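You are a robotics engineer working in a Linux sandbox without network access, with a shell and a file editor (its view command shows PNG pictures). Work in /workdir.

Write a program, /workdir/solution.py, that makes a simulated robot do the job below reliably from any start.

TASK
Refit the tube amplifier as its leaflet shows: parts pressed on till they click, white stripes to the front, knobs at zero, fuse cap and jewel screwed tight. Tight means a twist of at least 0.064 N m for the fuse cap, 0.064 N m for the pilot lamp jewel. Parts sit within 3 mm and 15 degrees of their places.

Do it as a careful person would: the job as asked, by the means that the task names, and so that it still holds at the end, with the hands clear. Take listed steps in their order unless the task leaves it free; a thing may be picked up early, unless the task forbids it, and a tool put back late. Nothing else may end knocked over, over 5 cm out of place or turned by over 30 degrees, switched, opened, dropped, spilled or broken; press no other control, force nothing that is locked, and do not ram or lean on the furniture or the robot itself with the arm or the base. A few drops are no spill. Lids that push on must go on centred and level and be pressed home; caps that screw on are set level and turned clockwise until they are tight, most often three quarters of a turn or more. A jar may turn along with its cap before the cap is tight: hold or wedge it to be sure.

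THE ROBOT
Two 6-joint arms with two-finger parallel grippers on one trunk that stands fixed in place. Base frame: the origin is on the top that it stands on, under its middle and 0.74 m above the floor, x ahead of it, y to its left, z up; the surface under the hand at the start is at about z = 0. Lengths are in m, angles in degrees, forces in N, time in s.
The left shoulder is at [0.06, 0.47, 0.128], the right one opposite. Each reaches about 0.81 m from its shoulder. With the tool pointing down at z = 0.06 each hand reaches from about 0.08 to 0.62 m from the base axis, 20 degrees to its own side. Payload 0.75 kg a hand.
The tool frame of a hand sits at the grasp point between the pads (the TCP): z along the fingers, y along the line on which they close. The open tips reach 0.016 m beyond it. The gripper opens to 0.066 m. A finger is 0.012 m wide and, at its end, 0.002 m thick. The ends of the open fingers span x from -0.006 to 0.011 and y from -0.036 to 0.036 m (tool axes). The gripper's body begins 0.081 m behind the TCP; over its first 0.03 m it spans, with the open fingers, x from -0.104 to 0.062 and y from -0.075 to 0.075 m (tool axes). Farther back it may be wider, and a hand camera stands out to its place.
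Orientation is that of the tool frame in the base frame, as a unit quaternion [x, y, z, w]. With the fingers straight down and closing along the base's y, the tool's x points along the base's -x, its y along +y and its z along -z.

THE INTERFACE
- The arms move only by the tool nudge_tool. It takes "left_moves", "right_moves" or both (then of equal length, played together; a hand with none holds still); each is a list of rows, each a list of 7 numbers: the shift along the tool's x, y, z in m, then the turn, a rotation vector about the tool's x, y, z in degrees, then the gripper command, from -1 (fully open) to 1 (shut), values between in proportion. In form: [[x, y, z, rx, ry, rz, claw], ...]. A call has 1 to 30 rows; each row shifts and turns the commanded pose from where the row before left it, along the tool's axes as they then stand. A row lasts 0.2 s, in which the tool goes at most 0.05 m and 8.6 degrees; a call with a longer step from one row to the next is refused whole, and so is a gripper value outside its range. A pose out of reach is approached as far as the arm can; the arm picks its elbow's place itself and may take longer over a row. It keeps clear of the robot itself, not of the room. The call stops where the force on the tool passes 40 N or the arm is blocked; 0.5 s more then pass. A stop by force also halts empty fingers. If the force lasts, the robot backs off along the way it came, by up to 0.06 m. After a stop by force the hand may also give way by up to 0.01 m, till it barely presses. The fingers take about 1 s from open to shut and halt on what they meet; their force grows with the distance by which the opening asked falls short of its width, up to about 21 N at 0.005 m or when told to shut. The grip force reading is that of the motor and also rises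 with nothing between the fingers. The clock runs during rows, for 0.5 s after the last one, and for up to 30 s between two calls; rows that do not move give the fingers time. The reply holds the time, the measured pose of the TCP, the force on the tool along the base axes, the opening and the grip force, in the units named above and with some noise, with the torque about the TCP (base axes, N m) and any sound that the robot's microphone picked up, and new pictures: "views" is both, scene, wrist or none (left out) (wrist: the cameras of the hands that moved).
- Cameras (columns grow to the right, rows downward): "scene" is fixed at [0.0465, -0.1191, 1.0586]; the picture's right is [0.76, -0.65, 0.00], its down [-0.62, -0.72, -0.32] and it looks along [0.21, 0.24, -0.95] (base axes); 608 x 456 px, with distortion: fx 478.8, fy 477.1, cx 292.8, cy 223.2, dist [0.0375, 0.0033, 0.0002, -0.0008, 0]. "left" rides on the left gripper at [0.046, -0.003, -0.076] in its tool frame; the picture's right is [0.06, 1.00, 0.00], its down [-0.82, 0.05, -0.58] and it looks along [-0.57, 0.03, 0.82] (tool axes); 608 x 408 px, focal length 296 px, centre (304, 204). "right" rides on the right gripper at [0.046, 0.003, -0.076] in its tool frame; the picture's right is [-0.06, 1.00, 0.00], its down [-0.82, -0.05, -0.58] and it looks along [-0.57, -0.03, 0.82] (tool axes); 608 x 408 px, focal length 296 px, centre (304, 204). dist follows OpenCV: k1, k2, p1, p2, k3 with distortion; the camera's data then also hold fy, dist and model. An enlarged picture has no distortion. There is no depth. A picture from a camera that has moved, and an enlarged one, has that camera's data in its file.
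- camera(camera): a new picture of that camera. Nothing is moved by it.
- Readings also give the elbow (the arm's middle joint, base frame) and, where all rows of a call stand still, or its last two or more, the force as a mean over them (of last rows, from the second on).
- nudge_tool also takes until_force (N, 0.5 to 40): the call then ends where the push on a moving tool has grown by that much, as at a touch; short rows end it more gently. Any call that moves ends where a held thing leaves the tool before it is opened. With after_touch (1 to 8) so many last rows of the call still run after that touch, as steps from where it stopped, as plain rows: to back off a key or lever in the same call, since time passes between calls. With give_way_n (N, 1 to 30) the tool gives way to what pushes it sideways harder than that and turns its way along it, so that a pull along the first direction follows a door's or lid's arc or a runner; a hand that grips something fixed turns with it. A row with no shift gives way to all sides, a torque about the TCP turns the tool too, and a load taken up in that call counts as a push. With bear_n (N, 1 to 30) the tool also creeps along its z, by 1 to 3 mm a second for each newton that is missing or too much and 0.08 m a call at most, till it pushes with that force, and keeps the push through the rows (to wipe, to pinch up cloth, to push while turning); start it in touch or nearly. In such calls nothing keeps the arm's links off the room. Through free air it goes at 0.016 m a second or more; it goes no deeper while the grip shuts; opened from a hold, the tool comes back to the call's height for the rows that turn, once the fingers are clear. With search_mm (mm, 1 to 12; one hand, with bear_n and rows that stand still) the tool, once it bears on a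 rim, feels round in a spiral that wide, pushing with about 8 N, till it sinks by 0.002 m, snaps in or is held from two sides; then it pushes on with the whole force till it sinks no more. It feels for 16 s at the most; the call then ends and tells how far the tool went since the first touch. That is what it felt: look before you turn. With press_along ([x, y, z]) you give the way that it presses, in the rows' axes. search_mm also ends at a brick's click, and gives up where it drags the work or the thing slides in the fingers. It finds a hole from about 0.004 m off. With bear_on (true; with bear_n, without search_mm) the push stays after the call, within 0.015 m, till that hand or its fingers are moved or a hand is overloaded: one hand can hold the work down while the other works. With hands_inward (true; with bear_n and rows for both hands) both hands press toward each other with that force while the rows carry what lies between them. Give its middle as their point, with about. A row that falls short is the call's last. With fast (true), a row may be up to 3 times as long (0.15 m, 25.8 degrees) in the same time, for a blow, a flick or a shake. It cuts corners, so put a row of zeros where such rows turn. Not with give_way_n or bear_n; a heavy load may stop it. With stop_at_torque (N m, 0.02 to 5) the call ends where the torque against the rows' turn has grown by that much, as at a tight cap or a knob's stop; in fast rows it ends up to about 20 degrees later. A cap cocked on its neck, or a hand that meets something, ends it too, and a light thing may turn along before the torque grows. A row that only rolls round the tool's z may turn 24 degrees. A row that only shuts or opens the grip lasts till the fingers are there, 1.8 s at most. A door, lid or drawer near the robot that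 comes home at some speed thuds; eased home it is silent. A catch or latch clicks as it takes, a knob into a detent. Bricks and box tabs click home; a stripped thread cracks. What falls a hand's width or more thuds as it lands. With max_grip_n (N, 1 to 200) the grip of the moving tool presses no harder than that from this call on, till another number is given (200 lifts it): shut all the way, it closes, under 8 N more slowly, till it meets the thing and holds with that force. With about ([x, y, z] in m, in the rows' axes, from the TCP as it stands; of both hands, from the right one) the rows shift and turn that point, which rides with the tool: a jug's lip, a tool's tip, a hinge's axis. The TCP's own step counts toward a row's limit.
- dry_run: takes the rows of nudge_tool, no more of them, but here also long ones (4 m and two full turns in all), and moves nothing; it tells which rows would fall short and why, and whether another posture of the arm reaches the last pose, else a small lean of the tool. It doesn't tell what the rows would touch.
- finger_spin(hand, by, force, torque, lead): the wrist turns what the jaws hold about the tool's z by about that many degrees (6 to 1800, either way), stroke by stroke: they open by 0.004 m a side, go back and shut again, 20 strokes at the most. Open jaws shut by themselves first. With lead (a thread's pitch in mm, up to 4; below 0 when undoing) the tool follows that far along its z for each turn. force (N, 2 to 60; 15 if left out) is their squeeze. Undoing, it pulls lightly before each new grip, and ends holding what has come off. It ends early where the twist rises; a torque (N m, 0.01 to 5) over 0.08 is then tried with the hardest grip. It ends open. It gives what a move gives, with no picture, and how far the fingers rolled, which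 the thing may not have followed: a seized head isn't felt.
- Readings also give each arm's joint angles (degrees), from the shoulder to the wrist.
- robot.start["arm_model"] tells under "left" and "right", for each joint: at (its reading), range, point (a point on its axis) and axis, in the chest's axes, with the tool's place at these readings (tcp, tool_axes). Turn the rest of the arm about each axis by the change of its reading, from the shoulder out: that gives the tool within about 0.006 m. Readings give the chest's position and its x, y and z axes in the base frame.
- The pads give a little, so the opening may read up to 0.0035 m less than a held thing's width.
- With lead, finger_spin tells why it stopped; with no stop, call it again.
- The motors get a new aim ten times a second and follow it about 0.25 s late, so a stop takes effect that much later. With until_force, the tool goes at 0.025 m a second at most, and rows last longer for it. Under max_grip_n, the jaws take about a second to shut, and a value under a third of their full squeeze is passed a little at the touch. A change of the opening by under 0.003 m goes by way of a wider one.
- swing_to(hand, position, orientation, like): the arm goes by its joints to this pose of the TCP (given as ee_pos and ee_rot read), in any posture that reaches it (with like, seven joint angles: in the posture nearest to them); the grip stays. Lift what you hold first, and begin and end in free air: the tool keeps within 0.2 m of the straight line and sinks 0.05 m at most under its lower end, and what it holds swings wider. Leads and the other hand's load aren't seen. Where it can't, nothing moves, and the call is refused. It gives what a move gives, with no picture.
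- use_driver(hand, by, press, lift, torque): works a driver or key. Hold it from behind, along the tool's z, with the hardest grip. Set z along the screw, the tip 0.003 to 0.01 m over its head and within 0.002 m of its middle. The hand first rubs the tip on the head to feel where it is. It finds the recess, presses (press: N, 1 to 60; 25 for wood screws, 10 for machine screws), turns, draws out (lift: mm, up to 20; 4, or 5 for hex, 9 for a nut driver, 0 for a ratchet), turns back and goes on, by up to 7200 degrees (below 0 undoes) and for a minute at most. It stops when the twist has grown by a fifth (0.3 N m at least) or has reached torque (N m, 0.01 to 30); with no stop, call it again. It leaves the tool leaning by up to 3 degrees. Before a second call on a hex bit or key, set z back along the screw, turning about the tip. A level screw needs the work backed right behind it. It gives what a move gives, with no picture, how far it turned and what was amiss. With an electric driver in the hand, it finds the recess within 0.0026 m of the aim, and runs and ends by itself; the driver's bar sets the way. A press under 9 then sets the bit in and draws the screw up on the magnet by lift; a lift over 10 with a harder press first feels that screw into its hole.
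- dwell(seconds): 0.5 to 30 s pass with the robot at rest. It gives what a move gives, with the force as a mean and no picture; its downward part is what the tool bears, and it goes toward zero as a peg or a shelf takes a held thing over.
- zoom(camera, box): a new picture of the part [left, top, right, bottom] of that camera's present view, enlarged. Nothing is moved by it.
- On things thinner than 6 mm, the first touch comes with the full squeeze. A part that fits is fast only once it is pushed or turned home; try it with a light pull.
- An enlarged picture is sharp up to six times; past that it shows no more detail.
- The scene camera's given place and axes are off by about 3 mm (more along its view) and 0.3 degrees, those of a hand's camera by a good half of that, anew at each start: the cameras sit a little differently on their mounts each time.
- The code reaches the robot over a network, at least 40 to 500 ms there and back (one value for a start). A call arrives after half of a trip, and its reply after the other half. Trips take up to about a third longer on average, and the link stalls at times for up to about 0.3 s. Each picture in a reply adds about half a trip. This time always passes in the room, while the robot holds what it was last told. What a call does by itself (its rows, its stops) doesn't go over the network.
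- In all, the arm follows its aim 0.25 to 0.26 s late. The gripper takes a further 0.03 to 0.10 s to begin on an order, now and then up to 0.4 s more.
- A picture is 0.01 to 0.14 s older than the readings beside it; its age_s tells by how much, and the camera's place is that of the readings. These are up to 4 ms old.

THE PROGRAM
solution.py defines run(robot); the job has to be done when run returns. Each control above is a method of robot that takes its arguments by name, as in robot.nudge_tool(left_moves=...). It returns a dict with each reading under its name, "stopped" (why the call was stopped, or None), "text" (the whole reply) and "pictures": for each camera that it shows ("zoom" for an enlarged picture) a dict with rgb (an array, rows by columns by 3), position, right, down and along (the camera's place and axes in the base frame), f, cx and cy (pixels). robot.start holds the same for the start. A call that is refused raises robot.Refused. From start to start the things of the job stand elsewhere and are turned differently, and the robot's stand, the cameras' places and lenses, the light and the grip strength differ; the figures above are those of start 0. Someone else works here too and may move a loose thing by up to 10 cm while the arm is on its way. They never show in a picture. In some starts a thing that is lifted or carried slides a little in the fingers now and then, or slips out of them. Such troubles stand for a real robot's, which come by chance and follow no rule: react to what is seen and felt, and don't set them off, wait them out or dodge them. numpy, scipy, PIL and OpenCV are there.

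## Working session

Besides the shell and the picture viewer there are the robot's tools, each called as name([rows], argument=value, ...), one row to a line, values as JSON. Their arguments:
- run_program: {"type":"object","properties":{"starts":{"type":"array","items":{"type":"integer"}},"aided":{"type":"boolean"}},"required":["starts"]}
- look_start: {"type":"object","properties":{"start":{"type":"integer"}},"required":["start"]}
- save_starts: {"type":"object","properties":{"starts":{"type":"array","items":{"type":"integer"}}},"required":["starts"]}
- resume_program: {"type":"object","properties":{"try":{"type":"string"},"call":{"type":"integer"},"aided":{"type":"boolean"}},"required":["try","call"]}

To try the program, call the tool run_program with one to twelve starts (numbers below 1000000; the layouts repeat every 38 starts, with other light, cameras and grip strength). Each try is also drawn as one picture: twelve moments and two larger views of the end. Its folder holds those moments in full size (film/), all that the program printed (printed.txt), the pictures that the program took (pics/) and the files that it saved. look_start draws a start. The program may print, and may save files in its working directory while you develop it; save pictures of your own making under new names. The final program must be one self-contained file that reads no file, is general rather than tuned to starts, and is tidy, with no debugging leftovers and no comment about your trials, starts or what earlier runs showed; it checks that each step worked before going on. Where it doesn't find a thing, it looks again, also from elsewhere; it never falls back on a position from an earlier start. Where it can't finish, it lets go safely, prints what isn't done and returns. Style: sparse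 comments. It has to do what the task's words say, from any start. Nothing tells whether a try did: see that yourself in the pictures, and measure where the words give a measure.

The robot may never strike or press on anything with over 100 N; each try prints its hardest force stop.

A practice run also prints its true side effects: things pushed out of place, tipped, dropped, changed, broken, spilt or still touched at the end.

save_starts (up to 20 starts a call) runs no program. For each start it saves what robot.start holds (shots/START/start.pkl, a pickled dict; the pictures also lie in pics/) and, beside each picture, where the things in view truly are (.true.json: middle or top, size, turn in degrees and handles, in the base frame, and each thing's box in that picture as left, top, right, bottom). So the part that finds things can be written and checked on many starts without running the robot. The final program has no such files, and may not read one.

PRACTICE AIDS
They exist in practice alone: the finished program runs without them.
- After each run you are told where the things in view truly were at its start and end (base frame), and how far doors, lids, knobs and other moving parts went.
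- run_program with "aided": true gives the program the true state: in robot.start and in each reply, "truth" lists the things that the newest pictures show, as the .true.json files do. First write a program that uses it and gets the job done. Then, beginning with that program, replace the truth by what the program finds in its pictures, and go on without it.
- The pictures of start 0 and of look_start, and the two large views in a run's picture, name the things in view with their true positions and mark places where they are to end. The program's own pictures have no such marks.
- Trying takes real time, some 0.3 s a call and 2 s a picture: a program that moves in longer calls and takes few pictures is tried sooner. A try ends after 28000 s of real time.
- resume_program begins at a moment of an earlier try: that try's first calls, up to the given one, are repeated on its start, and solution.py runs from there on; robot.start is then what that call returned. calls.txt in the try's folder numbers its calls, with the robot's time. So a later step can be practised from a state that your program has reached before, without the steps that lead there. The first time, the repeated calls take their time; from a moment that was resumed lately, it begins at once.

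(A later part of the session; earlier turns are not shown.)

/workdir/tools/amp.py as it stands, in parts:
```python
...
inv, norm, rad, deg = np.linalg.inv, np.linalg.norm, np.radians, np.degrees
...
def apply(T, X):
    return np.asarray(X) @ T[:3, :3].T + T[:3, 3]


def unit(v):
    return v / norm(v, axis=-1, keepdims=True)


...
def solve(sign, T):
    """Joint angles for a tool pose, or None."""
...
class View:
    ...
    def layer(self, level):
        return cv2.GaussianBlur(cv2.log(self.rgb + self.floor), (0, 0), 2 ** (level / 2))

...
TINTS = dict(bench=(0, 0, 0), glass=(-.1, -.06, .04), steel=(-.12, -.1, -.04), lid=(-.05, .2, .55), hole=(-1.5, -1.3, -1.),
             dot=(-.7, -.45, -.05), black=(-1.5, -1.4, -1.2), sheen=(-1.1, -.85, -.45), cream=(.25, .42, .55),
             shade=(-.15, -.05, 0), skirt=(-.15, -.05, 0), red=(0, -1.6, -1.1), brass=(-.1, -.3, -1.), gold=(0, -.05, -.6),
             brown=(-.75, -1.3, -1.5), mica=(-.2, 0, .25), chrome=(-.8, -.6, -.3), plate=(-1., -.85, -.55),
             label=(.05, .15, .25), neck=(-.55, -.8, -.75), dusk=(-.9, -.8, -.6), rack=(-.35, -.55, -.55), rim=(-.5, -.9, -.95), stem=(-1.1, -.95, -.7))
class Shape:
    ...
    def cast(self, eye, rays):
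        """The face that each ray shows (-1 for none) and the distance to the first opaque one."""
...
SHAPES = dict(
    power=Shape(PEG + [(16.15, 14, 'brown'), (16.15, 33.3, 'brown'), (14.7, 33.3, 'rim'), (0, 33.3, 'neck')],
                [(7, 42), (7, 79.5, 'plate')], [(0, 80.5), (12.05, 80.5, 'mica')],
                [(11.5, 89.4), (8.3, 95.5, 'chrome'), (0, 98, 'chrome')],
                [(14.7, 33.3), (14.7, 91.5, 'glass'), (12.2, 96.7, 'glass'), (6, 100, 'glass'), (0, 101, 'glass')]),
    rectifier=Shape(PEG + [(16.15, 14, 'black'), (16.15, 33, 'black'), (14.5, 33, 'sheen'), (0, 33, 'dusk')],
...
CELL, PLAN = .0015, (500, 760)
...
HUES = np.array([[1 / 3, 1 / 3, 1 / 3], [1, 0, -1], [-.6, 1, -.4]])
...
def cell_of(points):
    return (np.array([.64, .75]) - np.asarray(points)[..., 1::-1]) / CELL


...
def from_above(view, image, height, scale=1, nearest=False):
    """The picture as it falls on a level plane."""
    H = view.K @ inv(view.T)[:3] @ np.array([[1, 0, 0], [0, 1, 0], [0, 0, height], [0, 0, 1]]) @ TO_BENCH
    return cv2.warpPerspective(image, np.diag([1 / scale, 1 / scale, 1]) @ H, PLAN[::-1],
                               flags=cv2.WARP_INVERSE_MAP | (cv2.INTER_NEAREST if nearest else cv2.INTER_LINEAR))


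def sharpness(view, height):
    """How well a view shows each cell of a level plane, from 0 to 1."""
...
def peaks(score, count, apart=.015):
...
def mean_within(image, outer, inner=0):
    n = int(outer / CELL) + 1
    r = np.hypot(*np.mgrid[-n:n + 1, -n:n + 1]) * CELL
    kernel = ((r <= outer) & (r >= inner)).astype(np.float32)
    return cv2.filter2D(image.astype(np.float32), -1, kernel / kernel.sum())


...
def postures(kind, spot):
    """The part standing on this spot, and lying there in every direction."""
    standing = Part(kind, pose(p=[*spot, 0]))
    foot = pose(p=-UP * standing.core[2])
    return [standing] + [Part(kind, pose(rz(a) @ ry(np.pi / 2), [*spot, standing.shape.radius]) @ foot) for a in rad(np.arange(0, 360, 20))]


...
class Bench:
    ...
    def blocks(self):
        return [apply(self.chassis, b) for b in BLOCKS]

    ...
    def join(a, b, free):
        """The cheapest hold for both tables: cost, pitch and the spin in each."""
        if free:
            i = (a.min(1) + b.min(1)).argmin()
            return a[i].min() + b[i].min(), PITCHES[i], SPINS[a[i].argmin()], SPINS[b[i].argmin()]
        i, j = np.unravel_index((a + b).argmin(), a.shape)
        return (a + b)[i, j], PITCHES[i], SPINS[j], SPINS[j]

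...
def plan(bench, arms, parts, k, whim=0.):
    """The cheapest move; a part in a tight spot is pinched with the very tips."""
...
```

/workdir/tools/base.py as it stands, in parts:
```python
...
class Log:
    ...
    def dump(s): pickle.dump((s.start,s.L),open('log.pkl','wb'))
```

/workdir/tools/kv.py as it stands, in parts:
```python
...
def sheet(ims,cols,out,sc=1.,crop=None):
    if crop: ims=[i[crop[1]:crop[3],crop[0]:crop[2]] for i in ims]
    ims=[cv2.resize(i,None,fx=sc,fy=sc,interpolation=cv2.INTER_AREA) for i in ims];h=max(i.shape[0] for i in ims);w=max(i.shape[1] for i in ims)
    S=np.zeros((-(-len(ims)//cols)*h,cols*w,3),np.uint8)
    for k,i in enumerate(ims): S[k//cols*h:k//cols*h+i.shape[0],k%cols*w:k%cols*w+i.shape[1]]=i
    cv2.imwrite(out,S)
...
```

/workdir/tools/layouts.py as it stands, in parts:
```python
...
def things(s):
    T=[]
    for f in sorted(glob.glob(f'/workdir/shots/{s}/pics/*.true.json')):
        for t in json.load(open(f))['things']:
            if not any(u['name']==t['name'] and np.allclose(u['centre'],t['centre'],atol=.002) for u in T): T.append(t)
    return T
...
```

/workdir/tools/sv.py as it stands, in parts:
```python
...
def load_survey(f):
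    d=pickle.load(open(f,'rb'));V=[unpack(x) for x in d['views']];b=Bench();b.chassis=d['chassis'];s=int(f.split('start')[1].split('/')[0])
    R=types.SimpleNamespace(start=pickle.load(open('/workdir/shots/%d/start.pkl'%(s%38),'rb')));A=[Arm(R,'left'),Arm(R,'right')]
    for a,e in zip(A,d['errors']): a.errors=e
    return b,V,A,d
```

```bash
cd /workdir && sed -n 1,243p src/b_print.py | cut -c1-200 | sed -n 1,140p; cat tools/mock.py tools/sum.py tools/tr.py tools/sv.py tools/kv.py; cat tmp/pv.py; cat tmp/e.py
```

```text
# Sections of a finger (mm): height above the TCP, span along x, thickness.
FINGER = np.array([(-16, -3.5, 8.5, 2), (0, -9, 14, 10), (20, -16, 21, 20), (45, -25, 30, 27), (55, -18, 22, 27), (75, -18, 22, 27)])
BODY = [(-18, 22, 75, 75), (42, 64, 12, 72), (-34, 64, 22, 97), (-110, -34, 26, 97), (-35, 35, 35, 150), (-35, 35, 35, 190)]


def finger(opening, side):
    h = np.r_[-16:44:4., 45, 55, 65, 75]
    x0, x1, thick = (np.interp(h, FINGER[:, 0], column)[:, None] for column in FINGER[:, 1:].T)
    along, across = np.array([0, .25, .5, .75, 1, 0, .25, .5, .75, 1, 0, 1]), np.repeat([0, 1, .5], [5, 5, 2])
    return np.stack(np.broadcast_arrays(x0 + (x1 - x0) * along, side * (500 * opening + thick * across), -h[:, None]), -1).reshape(-1, 3) / 1000


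@lru_cache(64)
def hand_points(opening):
    plates = [[(x, y, -h) for x in np.linspace(x0, x1, int((x1 - x0) / 10) + 2) for y in np.linspace(-w, w, int(w / 5) + 2)]
              for x0, x1, w, h in BODY]
    return np.concatenate([finger(opening, -1), finger(opening, 1), np.concatenate(plates) / 1000])


def arm_hulls(sign, q):
    T, elbow, wrist, _ = chain(sign, q)
    joints, cube = [shoulder(sign) * [1, 1, 0], shoulder(sign), elbow, wrist], corners([-.035] * 3, [.035] * 3)
    return [np.r_[a + cube, b + cube] for a, b in zip(joints, joints[1:])] + [apply(T, hand_points(.066))]


# ---------------------------------------------------------------- pictures

def lookup(image, U):
    flat = np.resize(U.astype(np.float32), (-(-U[..., 0].size // 1024), 1024, 2))
    out = cv2.remap(image, flat, None, cv2.INTER_LINEAR, borderMode=cv2.BORDER_REPLICATE)
    return out.reshape(-1, *image.shape[2:])[:U[..., 0].size].reshape(*U.shape[:-1], *image.shape[2:])


class View:
    """A picture with its camera; T is the camera's pose in the frame being worked in."""

    def __init__(self, pic, T, q=None):
        self.rgb, self.T, self.q = np.ascontiguousarray(pic['rgb'], np.uint8), T, q
        self.K = np.array([[pic['f'], 0, pic['cx'] - .5], [0, pic['f'], pic['cy'] - .5], [0, 0, 1]])
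        self.floor = np.float32(.08 * np.percentile(self.grey[::4, ::4], 85) + 1)
        self.blocks, self.wood = [], None
        self.open = np.ones((len(self.rgb) // 4 + 1, self.rgb.shape[1] // 4 + 1), np.uint8)

    def cover(self, points):
        """Leave out what lies behind the hull of these points."""
        hull = cv2.convexHull(np.int32(np.clip(self.project(points), -1e4, 1e4) / 4))
        cv2.fillConvexPoly(self.open, hull, 0)

    @property
    def grey(self):
        return cv2.transform(self.rgb.astype(np.float32), np.full((1, 3), 1 / 3))

    @lru_cache(8)
    def layer(self, level):
        return cv2.GaussianBlur(cv2.log(self.rgb + self.floor), (0, 0), 2 ** (level / 2))

    @lru_cache(8)
    def crests(self, level, spread):
        """Edges of any contrast, as vectors of twice their angle."""
        sigma, add = 2 ** (level / 2), np.ones((1, 3))
        gx, gy = (cv2.Sobel(self.layer(level), -1, i, 1 - i, scale=sigma / 3.2) for i in (1, 0))
        xx, yy, xy = (cv2.transform(a * b, add) for a, b in ((gx, gx), (gy, gy), (gx, gy)))
        field = np.dstack([xx - yy, 2 * xy]) / (cv2.dilate(xx + yy, np.ones((2 * round(1.5 * sigma) + 1,) * 2)) + .0012)[..., None]
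        return cv2.GaussianBlur(field, (0, 0), spread) * np.float32(np.hypot(1, spread / (.7 * sigma)))

    def sample(self, U, blur):
        """Logarithm of the colour at these pixels."""
        return lookup(self.layer(round(2 * np.log2(max(blur, .6)))), U)

    def project(self, X, T=None):
        T = self.T if T is None else T
        c = (np.asarray(X) - T[:3, 3]) @ T[:3, :3]
        return c[..., :2] / np.maximum(c[..., 2:], 1e-3) * self.K[0, 0] + self.K[:2, 2]

    def rays(self, U):
        U = (np.asarray(U) - self.K[:2, 2]) / self.K[0, 0]
        return unit(np.concatenate([U, np.ones_like(U[..., :1])], -1) @ self.T[:3, :3].T)

    def inside(self, U, margin=1):
        return ((U >= margin) & (U <= np.array(self.rgb.shape[1::-1]) - 1 - margin)).all(-1)

    def shows(self, U):
        return self.inside(U) & (lookup(self.open, U / 4) > 0)


def reported(pic):
    return pose(Rot.from_matrix(np.array([pic['right'], pic['down'], pic['along']]).T).as_matrix(), pic['position'])


def enlarge(robot, camera, T, points, margin):
    """An enlarged picture of these points from a camera at pose T."""
    lens, c = robot.start['pictures'][camera], apply(inv(T), points)
    U = c[:, :2] / np.maximum(c[:, 2:], 1e-3) * lens['f'] + [lens['cx'], lens['cy']]
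    size = np.array(lens['rgb'].shape[1::-1])
    half = size / 2 * np.clip((np.ptp(U, axis=0) * (1 + margin) / size).max(), 1 / 6, .98)
    middle = np.clip((U.min(0) + U.max(0)) / 2, half, size - half)
    reply = robot.zoom(camera=camera, box=[int(v) for v in np.r_[middle - half, middle + half]])
    dev_text(reply)  #dev
    return reply['pictures']['zoom']


def corners(low, high):
    return np.array([[x, y, z] for x in (low[0], high[0]) for y in (low[1], high[1]) for z in (low[2], high[2])])


def vertex(y):
    return .5 * (y[0] - y[2]) / np.minimum(y[0] - 2 * y[1] + y[2], -1e-9)


# ---------------------------------------------------------------- the chassis and its print

DECK = .056
DIALS, FRONT_ROW = [-125, -84, -43, -2, 39], 66
WORDS = [('POWER', -112.3, -28.3, 7.73), ('POWER', -52.3, -28.3, 7.73), ('RECTIFIER', 7.8, -28.35, 6.63),
         ('PREAMP', -112.2, 31.55, 7.3), ('PREAMP', -57.15, 31.55, 7.3), ('PREAMP', -2.1, 31.5, 7.3),
         ('FILTER', 57.7, 39.5, 7.58), ('FILTER', 115.6, 39.5, 7.58), ('GAIN', -125.1, 88.55, 7.2),
         ('BASS', -84.2, 88.55, 7.2), ('MIDDLE', -43.25, 88.55, 7.44), ('TREBLE', -2.3, 88.55, 7.44),
         ('VOLUME', 38.75, 88.4, 7.11), ('PILOT', 82.65, 88.4, 7.2), ('FUSE 2', 121.15, 88.45, 6.96)]
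ARROWS = [(-112, -35.1), (-52, -35.1), (8, -35.1), (57.9, 32.75), (115.8, 32.75)]
ADVANCE = dict(zip('ABCDEFGILMNOPRSTUVW 012', [.722, .722, .722, .722, .667, .611, .778, .278, .611, .833, .722, .778,
                                               .667, .722, .667, .611, .722, .667, .944, .278, .556, .556, .556]))


def on_deck(u, v, h=0):
    """Chassis frame (m) from millimetres to the right, to the front and up from the deck's middle."""
    return np.array([-v, -u, h]) / 1000


def lettering(text, em):
    out = np.zeros((round(.7 * em), round(sum(ADVANCE[c] for c in text) * em)), np.float32)
    x = 0
    for c in text:
        if c != ' ':
            glyph = cv2.putText(np.zeros((200, 200), np.uint8), c, (30, 160), cv2.FONT_HERSHEY_SIMPLEX, 5, 255, 25)
            a, b, w, h = cv2.boundingRect(glyph)
            i = round(x + em * (.01 if c in 'ATVW' else .04 if c in 'COGS012' else .067))
            j = round(x + em * (ADVANCE[c] - (.067 if c in 'IMNU' else .01 if c in 'ATVW' else .035)))
            out[:, i:j] = cv2.resize(glyph[b:b + h, a:a + w], (j - i, len(out)), interpolation=cv2.INTER_AREA) / 255
import sys,types; sys.path.insert(0,'/workdir/tools'); sys.path.insert(0,'/workdir/tmp')
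import os,pickle,numpy as np,amp
from t2 import *
s=int(sys.argv[1]);b,A=bench_of(s);rng=np.random.default_rng(s);start=pickle.load(open('shots/%d/start.pkl'%(s%38),'rb'));os.chdir('tmp')
class R:
    Refused=KeyboardInterrupt
    def __init__(r): r.start=start;r.t=0;r.calls=0;r.S={a.side:[a.aim.copy(),a.q.copy(),.066] for a in A};r.turn=0;r.pics=0
    def nudge_tool(r,left_moves=None,right_moves=None,**o):
        side='left' if left_moves else 'right';rows=left_moves or right_moves;S=r.S[side];a=job.cell.arms[side=='right'];r.calls+=1;r.t+=.8+.2*len(rows);stop=None;text=''
        assert len(rows)<=30
        for w in rows:
            assert norm(w[:3])<=.05 and (norm(w[3:6])<=8.6 or norm(w[3:5])<1e-6 and abs(w[5])<=24),w
            S[0]=S[0]@pose(turn(rad(w[3:6])),w[:3]);c=a.nearest(S[0],S[1]-a.droop(S[1]));c=c+a.droop(c+a.droop(c));S[1]=np.clip(S[1],c-a.slack(c),c+a.slack(c))
            if 'stop_at_torque' in o:
                r.turn+=w[5]
                if r.turn>1000:
                    stop='the torque grew';S[0]=chain(a.sign,S[1])[0]
                    if o['stop_at_torque']>.09: r.turn=0
                    break
        want=(1-rows[-1][6])*.033
        if abs(want-S[2])>.003 and not(want==0 and job.load): r.t+=.8
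        S[2]=want or CUR[0].spec.width-.0015
        z=apply(a.tool(S[1]),job.load.grip[:3,3])[2]-DECK-job.load.spec.seat if job.load else apply(a.tool(S[1]),[0,0,.016])[2]-DECK-.0653
        p=job.load if job.load else CUR[0]
        if z<.0005 and p.kind not in SILENT and (job.load is None)==(p.kind=='shield') and (job.socket is not None or p.place is not None) and not hasattr(p,'snapped'): text='heard: snap';p.snapped=1
        T,e=chain(a.sign,S[1])[:2]
        return {'t':r.t,'text':text,'stopped':stop,side+'_width':S[2],side+'_wrist_force':[0,0,0],side+'_torque':[0,0,0],side+'_joint angles':np.insert(deg(S[1]),2,0),side+'_ee_rot':Rot.from_matrix(T[:3,:3]).as_quat(),side+'_ee_pos':T[:3,3],side+'_elbow':e}
r=R();CUR=[None];J=amp.Job
def init(self,robot,old=J.__init__):
    global job;old(self,robot);job=self
J.__init__=init
def sv(self):
    self.park();self.bench=b;self.cell.chassis=b.chassis
    for x,y in zip(self.cell.arms,A): x.errors=y.errors;x.follow([AWAY])
def cu(self,part,P): CUR[0]=part;r.pics+=1;return types.SimpleNamespace(open=np.ones(2))
J.survey=sv;J.closeup=cu;amp.Cell.offset=lambda *a:None;amp.keep=lambda *a,**k:0;amp.dev_trouble=lambda j:0
amp.fit=lambda v,sh,P,ax,*a,**k:(shifted(P,rng.normal(size=len(ax))*.15@np.array(ax)),.7);amp.find_mark=lambda *a:(0.,1.)
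amp.run(r);print('sim %.0f calls %d pics %d cpu %.0f'%(r.t,r.calls,r.pics,time.process_time()))
import sys,re
NUM=r'-?\d+\.\d*'
full='-a' in sys.argv
W=int(([a[2:] for a in sys.argv if a.startswith('-w')]+[330])[0])
for f in [a for a in sys.argv[1:] if a[0]!='-']:
    out=[];cur='';odd=True;quiet=[];t=''
    def flush():
        if cur.strip(): (out if odd or full else quiet).append(cur)
    for l in open(f+'/dev.txt'):
        w=l.split()
        if not w: continue
        v=[float(x) for x in re.findall(NUM,l)]
        if l.startswith('====='):
            flush();odd=False;t=w[-1];cur='%s%s %s c%s p%s%s%s:'%(w[1],w[2],w[3][0],w[5],w[7],' stage' if 'stage' in l else '',' lying' if 'lying' in l else '')
        elif w[0]=='examine': cur+=' ex'+w[-1][1:];odd|=v[-1]<.4
        elif w[0]=='refit':
            if v[-1]<.35 or abs(v[1])>3 or max(abs(v[3]),abs(v[5]))>3: cur+=' [%.0f° %.1f %.1f %s]'%(v[1],v[3],v[5],w[-1][1:]);odd=True
        elif w[0]=='plunge': cur+=' %.1f'%v[4];odd|=int(w[1])>1
        elif w[0]=='press': cur=re.sub(r' P[^ ]*$','',cur)+' P%s:%s%s'%(w[1],w[2],'!' if 'snap' in l else '');odd|=int(w[1])>15
        elif w[0]=='SURVEY': m=l[l.index('missing')+7:l.index('scores')]+l[l.index('lying')+6:l.index('cpu')];cur+=' SURVEY'+m.replace("'",'').replace(' ','');odd|=len(m)>7 or len(cur)>60
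        elif w[0]=='scrutiny': cur+=' ?%s%s>%s'%(w[1][:3],w[w.index('was')+1][1:],w[w.index('now')+1][1:])
        elif w[0]=='roll': cur+=' roll%s+%s'%(w[2],w[3])
        elif w[0]=='tighten': cur+=' tight%s/%s%s'%(w[4],w[1],'?' if w[2]=='True' else '');odd=True
        elif w[0] in('tap','fuse','set'): cur+=' s%s'%v[0];odd|=(v[0]>4 if w[0]!='set' else not 1<v[0]<6.5)
        elif w[0]=='END': t=w[2]
        elif w[0]=='travel':
            if v[0]>3 or int(w[-1])>12: cur+=' <tr%.0f/%s>'%(v[0],w[-1]);odd=True
        elif w[0] in('TROUBLE','Traceback','NOTE') or w[0]=='!!' and 'torque' not in l and not l.strip().endswith('heard: snap'): cur+=' <'+re.sub(r'!! t\d+ *|TROUBLE |heard: |stopped in row \d+ \(\w+ hand\): ','',l.strip())[:40]+'>';odd=True
    flush();print('#',f[-12:],'t',t,'plain',len(quiet),'|',open(f+'/printed.txt').read().replace('not done: ','-').replace('\n',' ')[:100] if f!='tmp' else '')
    for c in out: print('  ',c[:W])
import sys; sys.path.insert(0,'/workdir/tools')
from amp import *
def trace_of(d):
    f=open(d+'/trace.pkl','rb');out=[]
    while True:
        try: out.append(pickle.load(f))
        except EOFError: return out
if __name__=='__main__':
    T=trace_of(sys.argv[1]);a,b=float(sys.argv[2]),float(sys.argv[3]);t=0
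    for e in T:
        t=e.get('t',t)
        if not a<=t<=b: continue
        if 'log' in e: print('     #',e['log'][:110])
        elif 'goal' in e: print('       miss',deg(last['q']-e['goal']),e['free'])
        else: last=e;print('%.1f'%t,e['side'][0],len(e['aims']),'p',e['tool'][:3,3]*1000,'q6 %.1f w %.1f'%(deg(e['q'][5]),e['width']*1000),'F',e['force'],'tz',e['torque'][2])
import sys,types; sys.path.insert(0,'/workdir/tools')
from kv import *
import amp
from layouts import things
def load_survey(f):
    d=pickle.load(open(f,'rb'));V=[unpack(x) for x in d['views']];b=Bench();b.chassis=d['chassis'];s=int(f.split('start')[1].split('/')[0])
    R=types.SimpleNamespace(start=pickle.load(open('/workdir/shots/%d/start.pkl'%(s%38),'rb')));A=[Arm(R,'left'),Arm(R,'right')]
    for a,e in zip(A,d['errors']): a.errors=e
    return b,V,A,d
import sys,glob; sys.path.insert(0,'/workdir/tools')
from amp import *
def unpack(x):
    K=x['K'];v=View(dict(rgb=cv2.imdecode(x['rgb'],1)[...,::-1],f=K[0,0],cx=K[0,2]+.5,cy=K[1,2]+.5),x['T'],x['q'])
    v.open=np.unpackbits(x['open'])[:v.open.size].reshape(v.open.shape);v.wood=x.get('wood');return v
def kload(f):
    d=pickle.load(open(f,'rb'));return unpack(d),d
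def over(v,shape,Ps,cols=((0,255,0),(255,0,255)),gain=None):
    im=v.rgb.astype(np.float32);im=np.uint8(np.clip(im*(gain or 230/np.percentile(im,99)),0,255))[...,::-1].copy()
    for P,c in zip(Ps,cols):
        o=Outline(v,shape,P,.0005,0)
        for u,w in zip(o.U,o.weight):
            if w>0: cv2.circle(im,(int(round(u[0])),int(round(u[1]))),1,c,-1)
    return im
def sheet(ims,cols,out,sc=1.,crop=None):
    if crop: ims=[i[crop[1]:crop[3],crop[0]:crop[2]] for i in ims]
    ims=[cv2.resize(i,None,fx=sc,fy=sc,interpolation=cv2.INTER_AREA) for i in ims];h=max(i.shape[0] for i in ims);w=max(i.shape[1] for i in ims)
    S=np.zeros((-(-len(ims)//cols)*h,cols*w,3),np.uint8)
    for k,i in enumerate(ims): S[k//cols*h:k//cols*h+i.shape[0],k%cols*w:k%cols*w+i.shape[1]]=i
    cv2.imwrite(out,S)
def label_(im,t,x=110): return cv2.putText(im,t,(x,20),0,.6,(0,255,255),2)
if __name__=='__main__':
    ims=[]
    for f in sys.argv[3:]:
        v,d=kload(f);ims.append(label_(over(v,SHAPES[d['kind']],[d['P']]) if 'kind' in d else v.rgb[...,::-1].copy(),f.split('start')[1][:-4]))
    sheet(ims,int(sys.argv[1]),'tmp/a.png',float(sys.argv[2]),crop=(100,0,508,408))
import sys; sys.path.insert(0,'/workdir/tmp')
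from t2 import *
import glob
def bench_from(f):
    b=Bench();b.chassis,b.rack,cl,Ps,E=pickle.load(open(f,'rb'));b.clutter=np.float32(cl);s=int(f.split('start')[1].split('/')[0])
    for d in Ps:
        p=Part(d['kind'],d['pose']);p.hole=d['hole'];p.place=d['place'];b.parts.append(p)
    R=types.SimpleNamespace(start=pickle.load(open('shots/%d/start.pkl'%(s%38),'rb')));A=[Arm(R,'left'),Arm(R,'right')]
    for a,e in zip(A,E): a.errors=e
    return b,A
def lying_bench(s,kind,run='030'):
    for f in sorted(glob.glob('runs/%s_start%s/*bench.pkl'%(run,s))):
        b,A=bench_from(f);parts=[p for p in b.loose(kind) if p.lying]
        if parts: return b,A,parts
if __name__=='__main__':
  ims=[]
  for a in sys.argv[1:]:
    s,kind=a.split(':');b,A,parts=lying_bench(s,kind)
    m=plan(b,A,parts,1 if kind=='capacitor' else 0);rel=b.relief(m.part);T=above_bench(m.part.pose@m.hold);X=apply(T,hand_points(round(m.opening,3)))
    print(a,m.part.pose[:3,3],m.part.pose[:3,2],'%.0f'%m.cost,m.arm.side,dev_pitch(m.hold),'open',m.opening,'danger %.0f'%rel.danger(X),deg(m.arm.joints(T)),'goal',m.goal[:3,3],'%.0f'%rel.danger(apply(m.goal@m.hold,hand_points(round(m.opening,3)))),deg(m.arm.joints(m.goal@m.hold)))
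    im=cv2.applyColorMap(np.uint8(np.clip(b.relief().layers[...,0]/.15,0,1)*255),cv2.COLORMAP_VIRIDIS);im=cv2.resize(im,None,fx=2,fy=2,interpolation=cv2.INTER_NEAREST)
    d=(rel.under(X)-X[:,2:])
    for x,dd in zip(X,d): cv2.circle(im,tuple(np.int32(cell_of(x)*2+1)),1,(0,0,255) if dd[0]>0 else (0,160,255) if dd[2]>0 else (255,255,255),-1)
    c=np.int32(cell_of(m.part.middle)*2);ims.append(im[max(c[1]-200,0):c[1]+200,max(c[0]-200,0):c[0]+200])
  from kv import sheet
  sheet(ims,3,'tmp/a.png')
ONLY[131] = [('power', 0), ('capacitor', 0), ('preamp', 0), ('shield', 0), ('knob', 0)]
_end = dev_end
def dev_end(job):
    _end(job)
    if START != 131: return
    for kind, way in (('knob', 'up'), ('shield', 'up'), ('capacitor', 'side'), ('power', 'side'), ('shield', 'side')):
      try:
        part = [p for p in job.bench.parts if p.kind == kind and p.place is not None][0]
        arm, T = pressing(job.bench, job.cell.arms, part)
        log('===== EXP', kind, way, 'cost 0 pitch 0 t 0')
        job.park(arm); spec = part.spec
        T = moved(T, -UP * (part.shape.height - spec.hold + .009))
        arm.grip(spec.width + .009, max_grip_n=200)
        job.travel(moved(T, UP * (part.shape.height - spec.hold + .03)))
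        arm.reach(T, np.zeros(3), .001)
        arm.grip(0)
        n = len(arm.sounds)
        for i in range(1, 12):
            arm.line(moved(T, (UP if way == 'up' else T[:3, 1]) * .001 * i), free=False)
            log('NOTE exp', i, gap(arm.tool(), T)[3:] * 1000, arm.force, arm.sounds[n:])
            if arm.sounds[n:]: break
        arm.relax(); arm.grip(spec.width + .016); arm.lift(.03)
        job.mend()
        log('NOTE after mend', job.loosened(), job.unheard)
      except Exception:
        import traceback; log(traceback.format_exc())
```

```bash
cd /workdir && cp -r src src_030 && for s in 130 143 128 131 126 124 153 161 163 158; do echo $s $(ls runs/030_start$s | grep survey | tr '\n' ' '); done; cat tools/layouts.py; cat tmp/t.py; cat tmp/t2.py
```

```text
130 k001_survey.pkl k022_survey.pkl k029_survey.pkl k038_survey.pkl
143 k001_survey.pkl k024_survey.pkl
128 k001_survey.pkl k016_survey.pkl k030_survey.pkl k035_survey.pkl k040_survey.pkl
131 k001_survey.pkl k011_survey.pkl k021_survey.pkl k037_survey.pkl k057_survey.pkl k083_survey.pkl k104_survey.pkl
126 k001_survey.pkl k021_survey.pkl k025_survey.pkl k029_survey.pkl k046_survey.pkl k054_survey.pkl k062_survey.pkl k093_survey.pkl k106_survey.pkl k123_survey.pkl
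124 k001_survey.pkl k020_survey.pkl k023_survey.pkl k026_survey.pkl k042_survey.pkl
153 k001_survey.pkl k022_survey.pkl k026_survey.pkl k029_survey.pkl k044_survey.pkl k051_survey.pkl k059_survey.pkl k084_survey.pkl
161 k001_survey.pkl
163 k001_survey.pkl k021_survey.pkl k024_survey.pkl k033_survey.pkl k044_survey.pkl k054_survey.pkl k064_survey.pkl k080_survey.pkl k096_survey.pkl k112_survey.pkl k128_survey.pkl k144_survey.pkl k160_survey.pkl k178_survey.pkl k197_survey.pkl k219_survey.pkl k243_survey.pkl k267_survey.pkl k292_survey.pkl k319_survey.pkl k349_survey.pkl k401_survey.pkl k431_survey.pkl k461_survey.pkl
158 k001_survey.pkl k024_survey.pkl k064_survey.pkl k072_survey.pkl k108_survey.pkl
import json,glob,numpy as np
def things(s):
    T=[]
    for f in sorted(glob.glob(f'/workdir/shots/{s}/pics/*.true.json')):
        for t in json.load(open(f))['things']:
            if not any(u['name']==t['name'] and np.allclose(u['centre'],t['centre'],atol=.002) for u in T): T.append(t)
    return T
if __name__=='__main__':
    from collections import Counter,defaultdict
    D=defaultdict(list)
    for s in range(38):
        for t in things(s):
            p=np.array(t['centre']);dl,dr=np.hypot(p[0]-.06,p[1]-.47),np.hypot(p[0]-.06,p[1]+.47)
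            D[t['name']].append((s,p[0],p[1],dl,dr,t['yaw'],t.get('tilt',0)))
    for k,v in D.items():
        v=np.array(v,float);m=np.minimum(v[:,3],v[:,4])
        print(k,len(v),'x',v[:,1].min(),v[:,1].max(),'y',v[:,2].min(),v[:,2].max(),'min dist pct',np.round(np.percentile(m,[0,10,50,75,90,100]),3),'>.57:',(m>.57).sum(),'left far',(v[:,3]>.57).sum(),'right far',(v[:,4]>.57).sum())
    import cv2
    im=np.full((1000,1500,3),255,np.uint8);P=lambda x,y:(int(750-y*1400),int(980-x*1400))
    col={'tube shield':(0,0,0),'filter capacitor':(255,0,0),'amplifier knob':(0,160,0),'pilot bulb':(0,200,255),'fuse cap':(128,0,128),'pilot lamp jewel':(0,0,255),'tube amplifier chassis':(255,255,0),'cartridge fuse':(200,200,0)}
    for k,v in D.items():
        for r in v:
            cv2.circle(im,P(r[1],r[2]),4,col.get(k,(180,180,180)),-1)
            if min(r[3],r[4])>.57 and k in col: cv2.putText(im,str(r[0]),P(r[1],r[2]),0,.4,col[k])
    for y in (.47,-.47):
        for r in(.57,.67): cv2.circle(im,P(.06,y),int(r*1400),(150,150,150))
    cv2.imwrite('/workdir/tmp/a.png',im)
import sys; sys.path.insert(0,'/workdir/tools')
from surv import *
o=[]
for s in map(int,sys.argv[1:]):
    t0=time.time();d=prepared(s);V=[v for v in d['views'] if v.side!='scene' or d['ok']]
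    b=Bench();b.chassis=d['chassis'];b.take_stock(V);pickle.dump((b.chassis,b.rack,b.clutter,[p.__dict__|dict(shape=None,spec=None) for p in b.parts],d['errors']),open('tmp/bench%d.pkl'%s,'wb'))
    txt='%d n=%d minscore '%(s,len(b.parts))+' '.join('%.2f'%min([p.score for p in b.loose(k)]+[9]) for k in('capacitor','shield','knob','jewel','cap','bulb'))+' marks'
    for p in b.parts:
        if p.kind in MARKS:
            T=[t for t in things(s%38) if KIND.get(t['name'])==p.kind and norm(np.array(t['centre'][:2])-p.pose[:2,3])<.02]
            if T: txt+=' %s%.0f%.0s'%(p.kind[0],deg(wrap(np.arctan2(p.pose[1,0],p.pose[0,0])-rad(T[0]['yaw']-90))),0)
    print(txt,'%.0fs'%(time.time()-t0));o.append(cv2.applyColorMap(np.uint8(np.sqrt(b.relief().layers[...,0].clip(0,.3)/.3)*255),cv2.COLORMAP_JET))
tile(o,4,'tmp/a%s.png'%sys.argv[1],sc=.55)
import resource;print(resource.getrusage(0).ru_maxrss/1024,'MB')
import sys,types; sys.path.insert(0,'/workdir/tools')
from surv import *
def bench_of(s):
    b=Bench();b.chassis,b.rack,b.clutter,Ps,E=pickle.load(open('tmp/bench%d.pkl'%s,'rb'))
    for d in Ps:
        p=Part(d['kind'],d['pose']);p.hole=d['hole'];b.parts.append(p)
    R=types.SimpleNamespace(start=pickle.load(open('shots/%d/start.pkl'%(s%38),'rb')));A=[Arm(R,'left'),Arm(R,'right')]
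    for a,e in zip(A,E): a.errors=e
    return b,A
if __name__=='__main__':
  for s in map(int,sys.argv[1:]):
    t0=time.time();b,A=bench_of(s);txt=str(s)
    for kind,spec in KINDS.items():
        txt+=' |'+kind[:4]
        for k in range(len(spec.places)):
            txt+=' '
            for _ in range(3):
                if not b.loose(kind): break
                try: m=plan(b,A,b.loose(kind),k)
                except Trouble as e: txt+='X';break
                txt+='%s%.0f:%.0f'%(m.arm.side[0].upper(),dev_pitch(m.hold),m.cost);m.part.pose=m.goal;m.part.hole=None;m.part.place=m.place
                if m.place is not None: break
                txt+='>'
    print(txt,'%.0fs'%(time.time()-t0),flush=True)
```

```bash
cd /workdir && cat > tmp/mo.py <<'E'
import sys; sys.path.insert(0,'/workdir/tools')
from sv import *
def mosaic(views, height):
    total, weights = np.zeros((*PLAN, 3), np.float32), np.full((*PLAN,1), .01, np.float32)
    for view in views:
        weight = sharpness(view, height)[..., None]
        total += weight * (from_above(view, view.layer(0), height) - np.linalg.solve(HUES, view.wood).astype(np.float32))
        weights += weight
    return total / weights
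CASES=[(130,'k001','capacitor',.223,.369),(143,'k001','capacitor',.145,.285),(128,'k016','capacitor',.2,.047),(131,'k021','capacitor',.218,.375),(126,'k123','preamp',.073,.372),(124,'k042','preamp',.397,.249),(161,'k001','bulb',0,0),(163,'k001','bulb',0,0)]
if __name__=='__main__':
    ims=[]
    for s,k,kind,x,y in CASES[:6]:
        b,V,A,d=load_survey('runs/030_start%d/%s_survey.pkl'%(s,k))
        for v in V: v.blocks=b.blocks()
        m=mosaic(V,SHAPES[kind].radius+.02*(s==124));c=np.int32(cell_of([x,y]))
        im=np.uint8(np.clip(np.exp(m)*[170,130,90],0,255))[...,::-1];im=cv2.copyMakeBorder(im,80,80,80,80,0)
        ims.append(im[c[1]:c[1]+160,c[0]:c[0]+160])
    sheet([cv2.resize(i,None,fx=2.5,fy=2.5,interpolation=cv2.INTER_CUBIC) for i in ims],3,'tmp/a.png')
E
python tmp/mo.py
```

```text
(no output)
```

View /workdir/tmp/a.png

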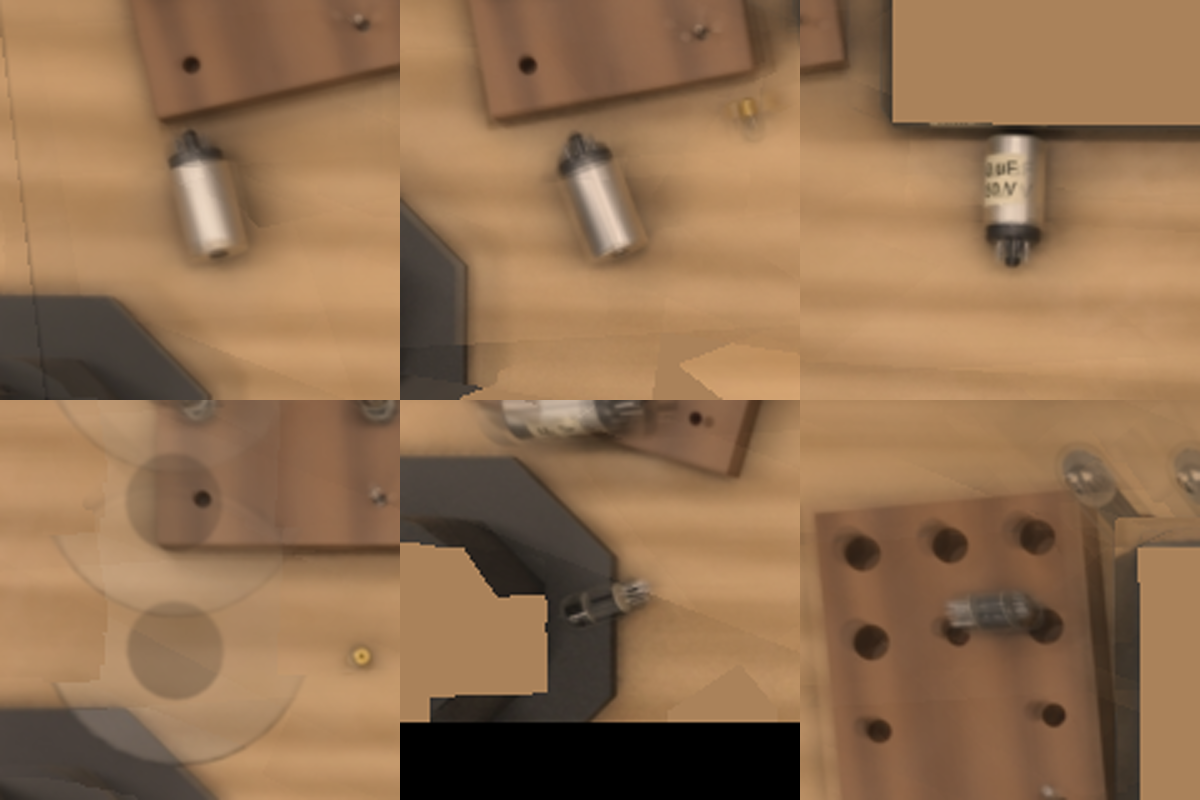

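```bash
cd /workdir && cat > tmp/tm.py <<'E'
import sys; sys.path.insert(0,'/workdir/tmp')
from mo import *
def portrait(part, margin=.007):
    """How a part looks from above, round its core: colours, and the cells that belong to it or its rim."""
    n = int((part.shape.height + part.shape.radius + margin) / CELL) if part.lying else int((part.shape.radius + margin) / CELL) + 1
    X = apply(inv(part.pose), part.core + np.dstack([*np.mgrid[-n:n + 1, -n:n + 1] * -CELL, np.zeros((2 * n + 1,) * 2)]).reshape(-1, 3)) * 1000
    eye = apply(inv(part.pose), part.core + [.01, .01, 1]) * 1000
    face = part.shape.cast(eye, unit(X - eye))[0].reshape(2 * n + 1, -1)
    tints = np.where((part.shape.names == 'steel')[:, None], TINTS['lid'], part.shape.tints).astype(np.float32)
    return cv2.GaussianBlur(tints[face], (0, 0), .8), mean_within(face >= 0, margin) > .01
def likeness(plan, part):
    colours, inside = portrait(part)
    mean = np.float32(inside / inside.sum())
    colours = (colours - colours[inside].mean(0)) * inside[..., None]
    shared = sum(cv2.filter2D(plan[..., c], -1, colours[..., c] * mean) for c in range(3))
    spread = cv2.filter2D((plan * plan).sum(-1), -1, mean) - (cv2.filter2D(plan, -1, mean) ** 2).sum(-1)
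    own = (colours[inside] ** 2).sum(-1).mean()
    return 2 * shared / (own + spread)
if __name__=='__main__':
    ims=[]
    for s,k,kind,x,y in CASES:
        if s==131: continue
        b,V,A,d=load_survey('runs/030_start%d/%s_survey.pkl'%(s,k));t0=time.time()
        for v in V: v.blocks=b.blocks()
        m=mosaic(V,SHAPES[kind].radius+.02*(s==124));G=postures(kind,[0,0])[1:]
        M=np.array([likeness(m,g) for g in G]);best=M.max(0)
        print(s,kind,(x,y),'%.1fs'%(time.time()-t0),' '.join('%.2f(%.0f,%.0f;%d)'%(v,*p*1000,20*M[:,int(round(cell_of(p)[1])),int(round(cell_of(p)[0]))].argmax()) for v,p in peaks(best,5,.03)))
        ims.append(np.uint8(np.clip(np.exp(portrait(G[1])[0])*[170,130,90],0,255))[...,::-1])
    sheet([cv2.resize(i,None,fx=2.5,fy=2.5,interpolation=cv2.INTER_CUBIC) for i in ims],4,'tmp/a.png')
E
python tmp/tm.py; python - <<'E'
import sys; sys.path.insert(0,'/workdir/tools')
from layouts import things
for s in (16,29,9,11):
    for t in things(s):
        if t['name'] in('filter capacitor','pilot bulb'): print(s,t['name'],t['centre'],t['yaw'],t.get('tilt'),t['size'])
E
```

```text
130 capacitor (0.223, 0.369) 3.3s 0.73(618,-476;60) 0.72(585,-458;60) 0.71(433,-207;60) 0.69(33,-498;180) 0.69(41,481;180)
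143 capacitor (0.145, 0.285) 3.1s 0.70(280,-226;180) 0.70(33,-498;180) 0.69(38,482;180) 0.69(33,556;180) 0.69(333,-218;20)
128 capacitor (0.2, 0.047) 2.7s 0.73(612,-468;340) 0.72(262,18;0) 0.72(610,-361;40) 0.70(84,452;120) 0.69(472,621;0)
126 preamp (0.073, 0.372) 2.9s 0.80(300,342;120) 0.78(262,409;120) 0.78(233,306;120) 0.73(369,370;260) 0.72(356,317;260)
124 preamp (0.397, 0.249) 2.9s 0.79(324,328;40) 0.76(330,226;80) 0.76(426,329;260) 0.75(438,235;80) 0.75(433,286;60)
161 bulb (0, 0) 3.4s 0.73(250,343;260) 0.65(327,401;100) 0.64(361,366;280) 0.64(480,-289;100) 0.62(426,320;260)
163 bulb (0, 0) 3.4s 0.71(317,349;320) 0.67(264,265;160) 0.63(431,349;280) 0.62(340,-350;60) 0.62(484,290;260)
16 filter capacitor [0.193, 0.086, 0.038] 143.0 0 [0.035, 0.035, 0.076]
16 filter capacitor [0.223, 0.369, 0.017] 104.0 90 [0.035, 0.035, 0.076]
29 filter capacitor [0.487, 0.313, 0.038] -84.0 0 [0.035, 0.035, 0.076]
29 filter capacitor [0.145, 0.285, 0.017] 111.0 90 [0.035, 0.035, 0.076]
9 filter capacitor [0.125, 0.085, 0.038] -109.0 0 [0.035, 0.035, 0.076]
9 filter capacitor [0.487, 0.031, 0.038] 90.0 0 [0.035, 0.035, 0.076]
11 filter capacitor [0.177, 0.311, 0.038] -105.0 0 [0.035, 0.035, 0.076]
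11 filter capacitor [0.333, 0.419, 0.038] -46.0 0 [0.035, 0.035, 0.076]
```

```bash
cd /workdir && cat > tmp/tm2.py <<'E'
import sys; sys.path.insert(0,'/workdir/tmp')
from tm import *
ims=[];keepm={}
for s,k,kind,x,y in CASES:
    if s==131: continue
    b,V,A,d=load_survey('runs/030_start%d/%s_survey.pkl'%(s,k))
    for v in V: v.blocks=b.blocks()
    m=mosaic(V,SHAPES[kind].radius+.02*(s==124));keepm[s]=m
    if kind=='bulb': continue
    c=np.int32(cell_of([x,y]));h=cv2.copyMakeBorder(m@HUES.T.astype(np.float32),50,50,50,50,0)[c[1]:c[1]+100,c[0]:c[0]+100]
    P=portrait(postures(kind,[0,0])[1])[0];P=P@HUES.T.astype(np.float32);n=len(P);Q=np.zeros((120,120,3),np.float32);Q[60-n//2:60-n//2+n,60-n//2:60-n//2+n]=P;Q=Q[10:110,10:110]
    for z in (h,Q):
        ims+=[cv2.applyColorMap(np.uint8(np.clip(128+128*z[...,i]/sc,0,255)),cv2.COLORMAP_JET) for i,sc in enumerate((1.5,.6,.12))]
pickle.dump(keepm,open('tmp/mos.pkl','wb'))
sheet([cv2.resize(i,None,fx=2,fy=2,interpolation=cv2.INTER_CUBIC) for i in ims],6,'tmp/a.png')
E
python tmp/tm2.py
```

```text
Traceback (most recent call last):
  File "/workdir/tmp/tm2.py", line 11, in <module>
    P=portrait(postures(kind,[0,0])[1])[0];P=P@HUES.T.astype(np.float32);n=len(P);Q=np.zeros((120,120,3),np.float32);Q[60-n//2:60-n//2+n,60-n//2:60-n//2+n]=P;Q=Q[10:110,10:110]
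                                                                                                                     ~^^^^^^^^^^^^^^^^^^^^^^^^^^^^^^^^^^^^^
ValueError: could not broadcast input array from shape (133,133,3) into shape (6,6,3)
```

View /workdir/tmp/a.png

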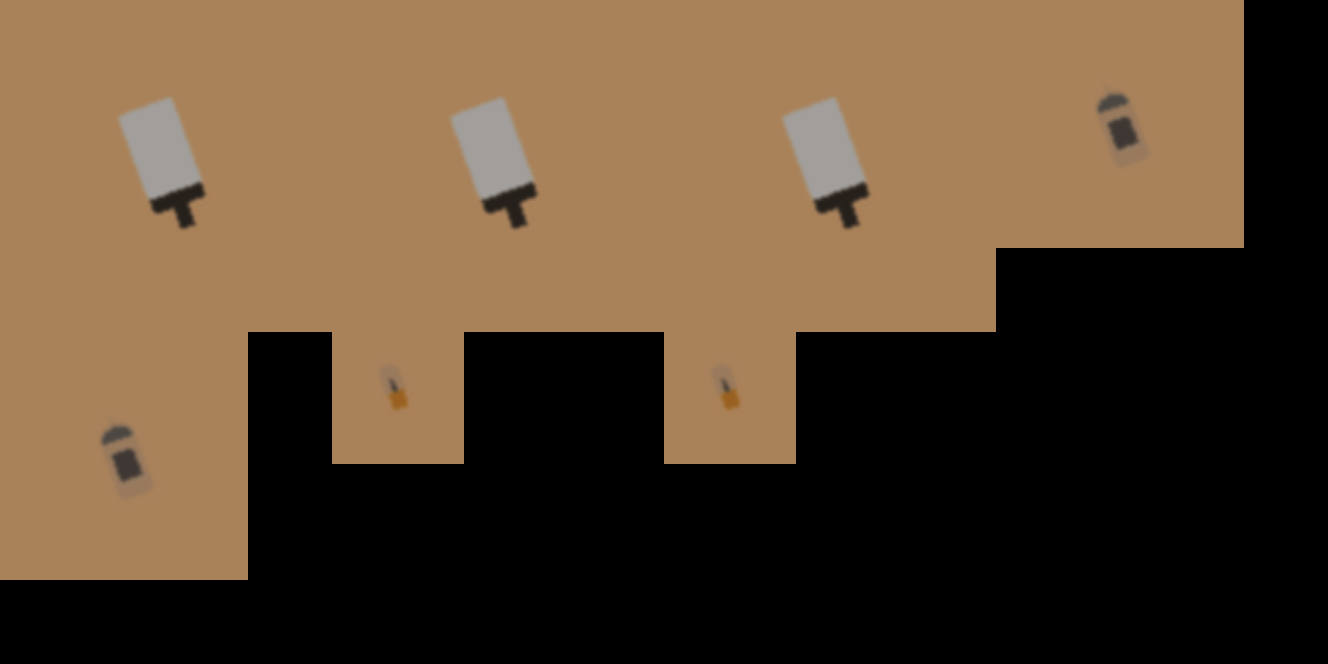

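```bash
cd /workdir && sed -i 's/Q=np.zeros((120,120,3),np.float32);Q\[60-n\/\/2:60-n\/\/2+n,60-n\/\/2:60-n\/\/2+n\]=P;Q=Q\[10:110,10:110\]/Q=np.zeros((200,200,3),np.float32);Q[100-n\/\/2:100-n\/\/2+n,100-n\/\/2:100-n\/\/2+n]=P;Q=Q[50:150,50:150]/' tmp/tm2.py && python tmp/tm2.py
```

```text
(no output)
```

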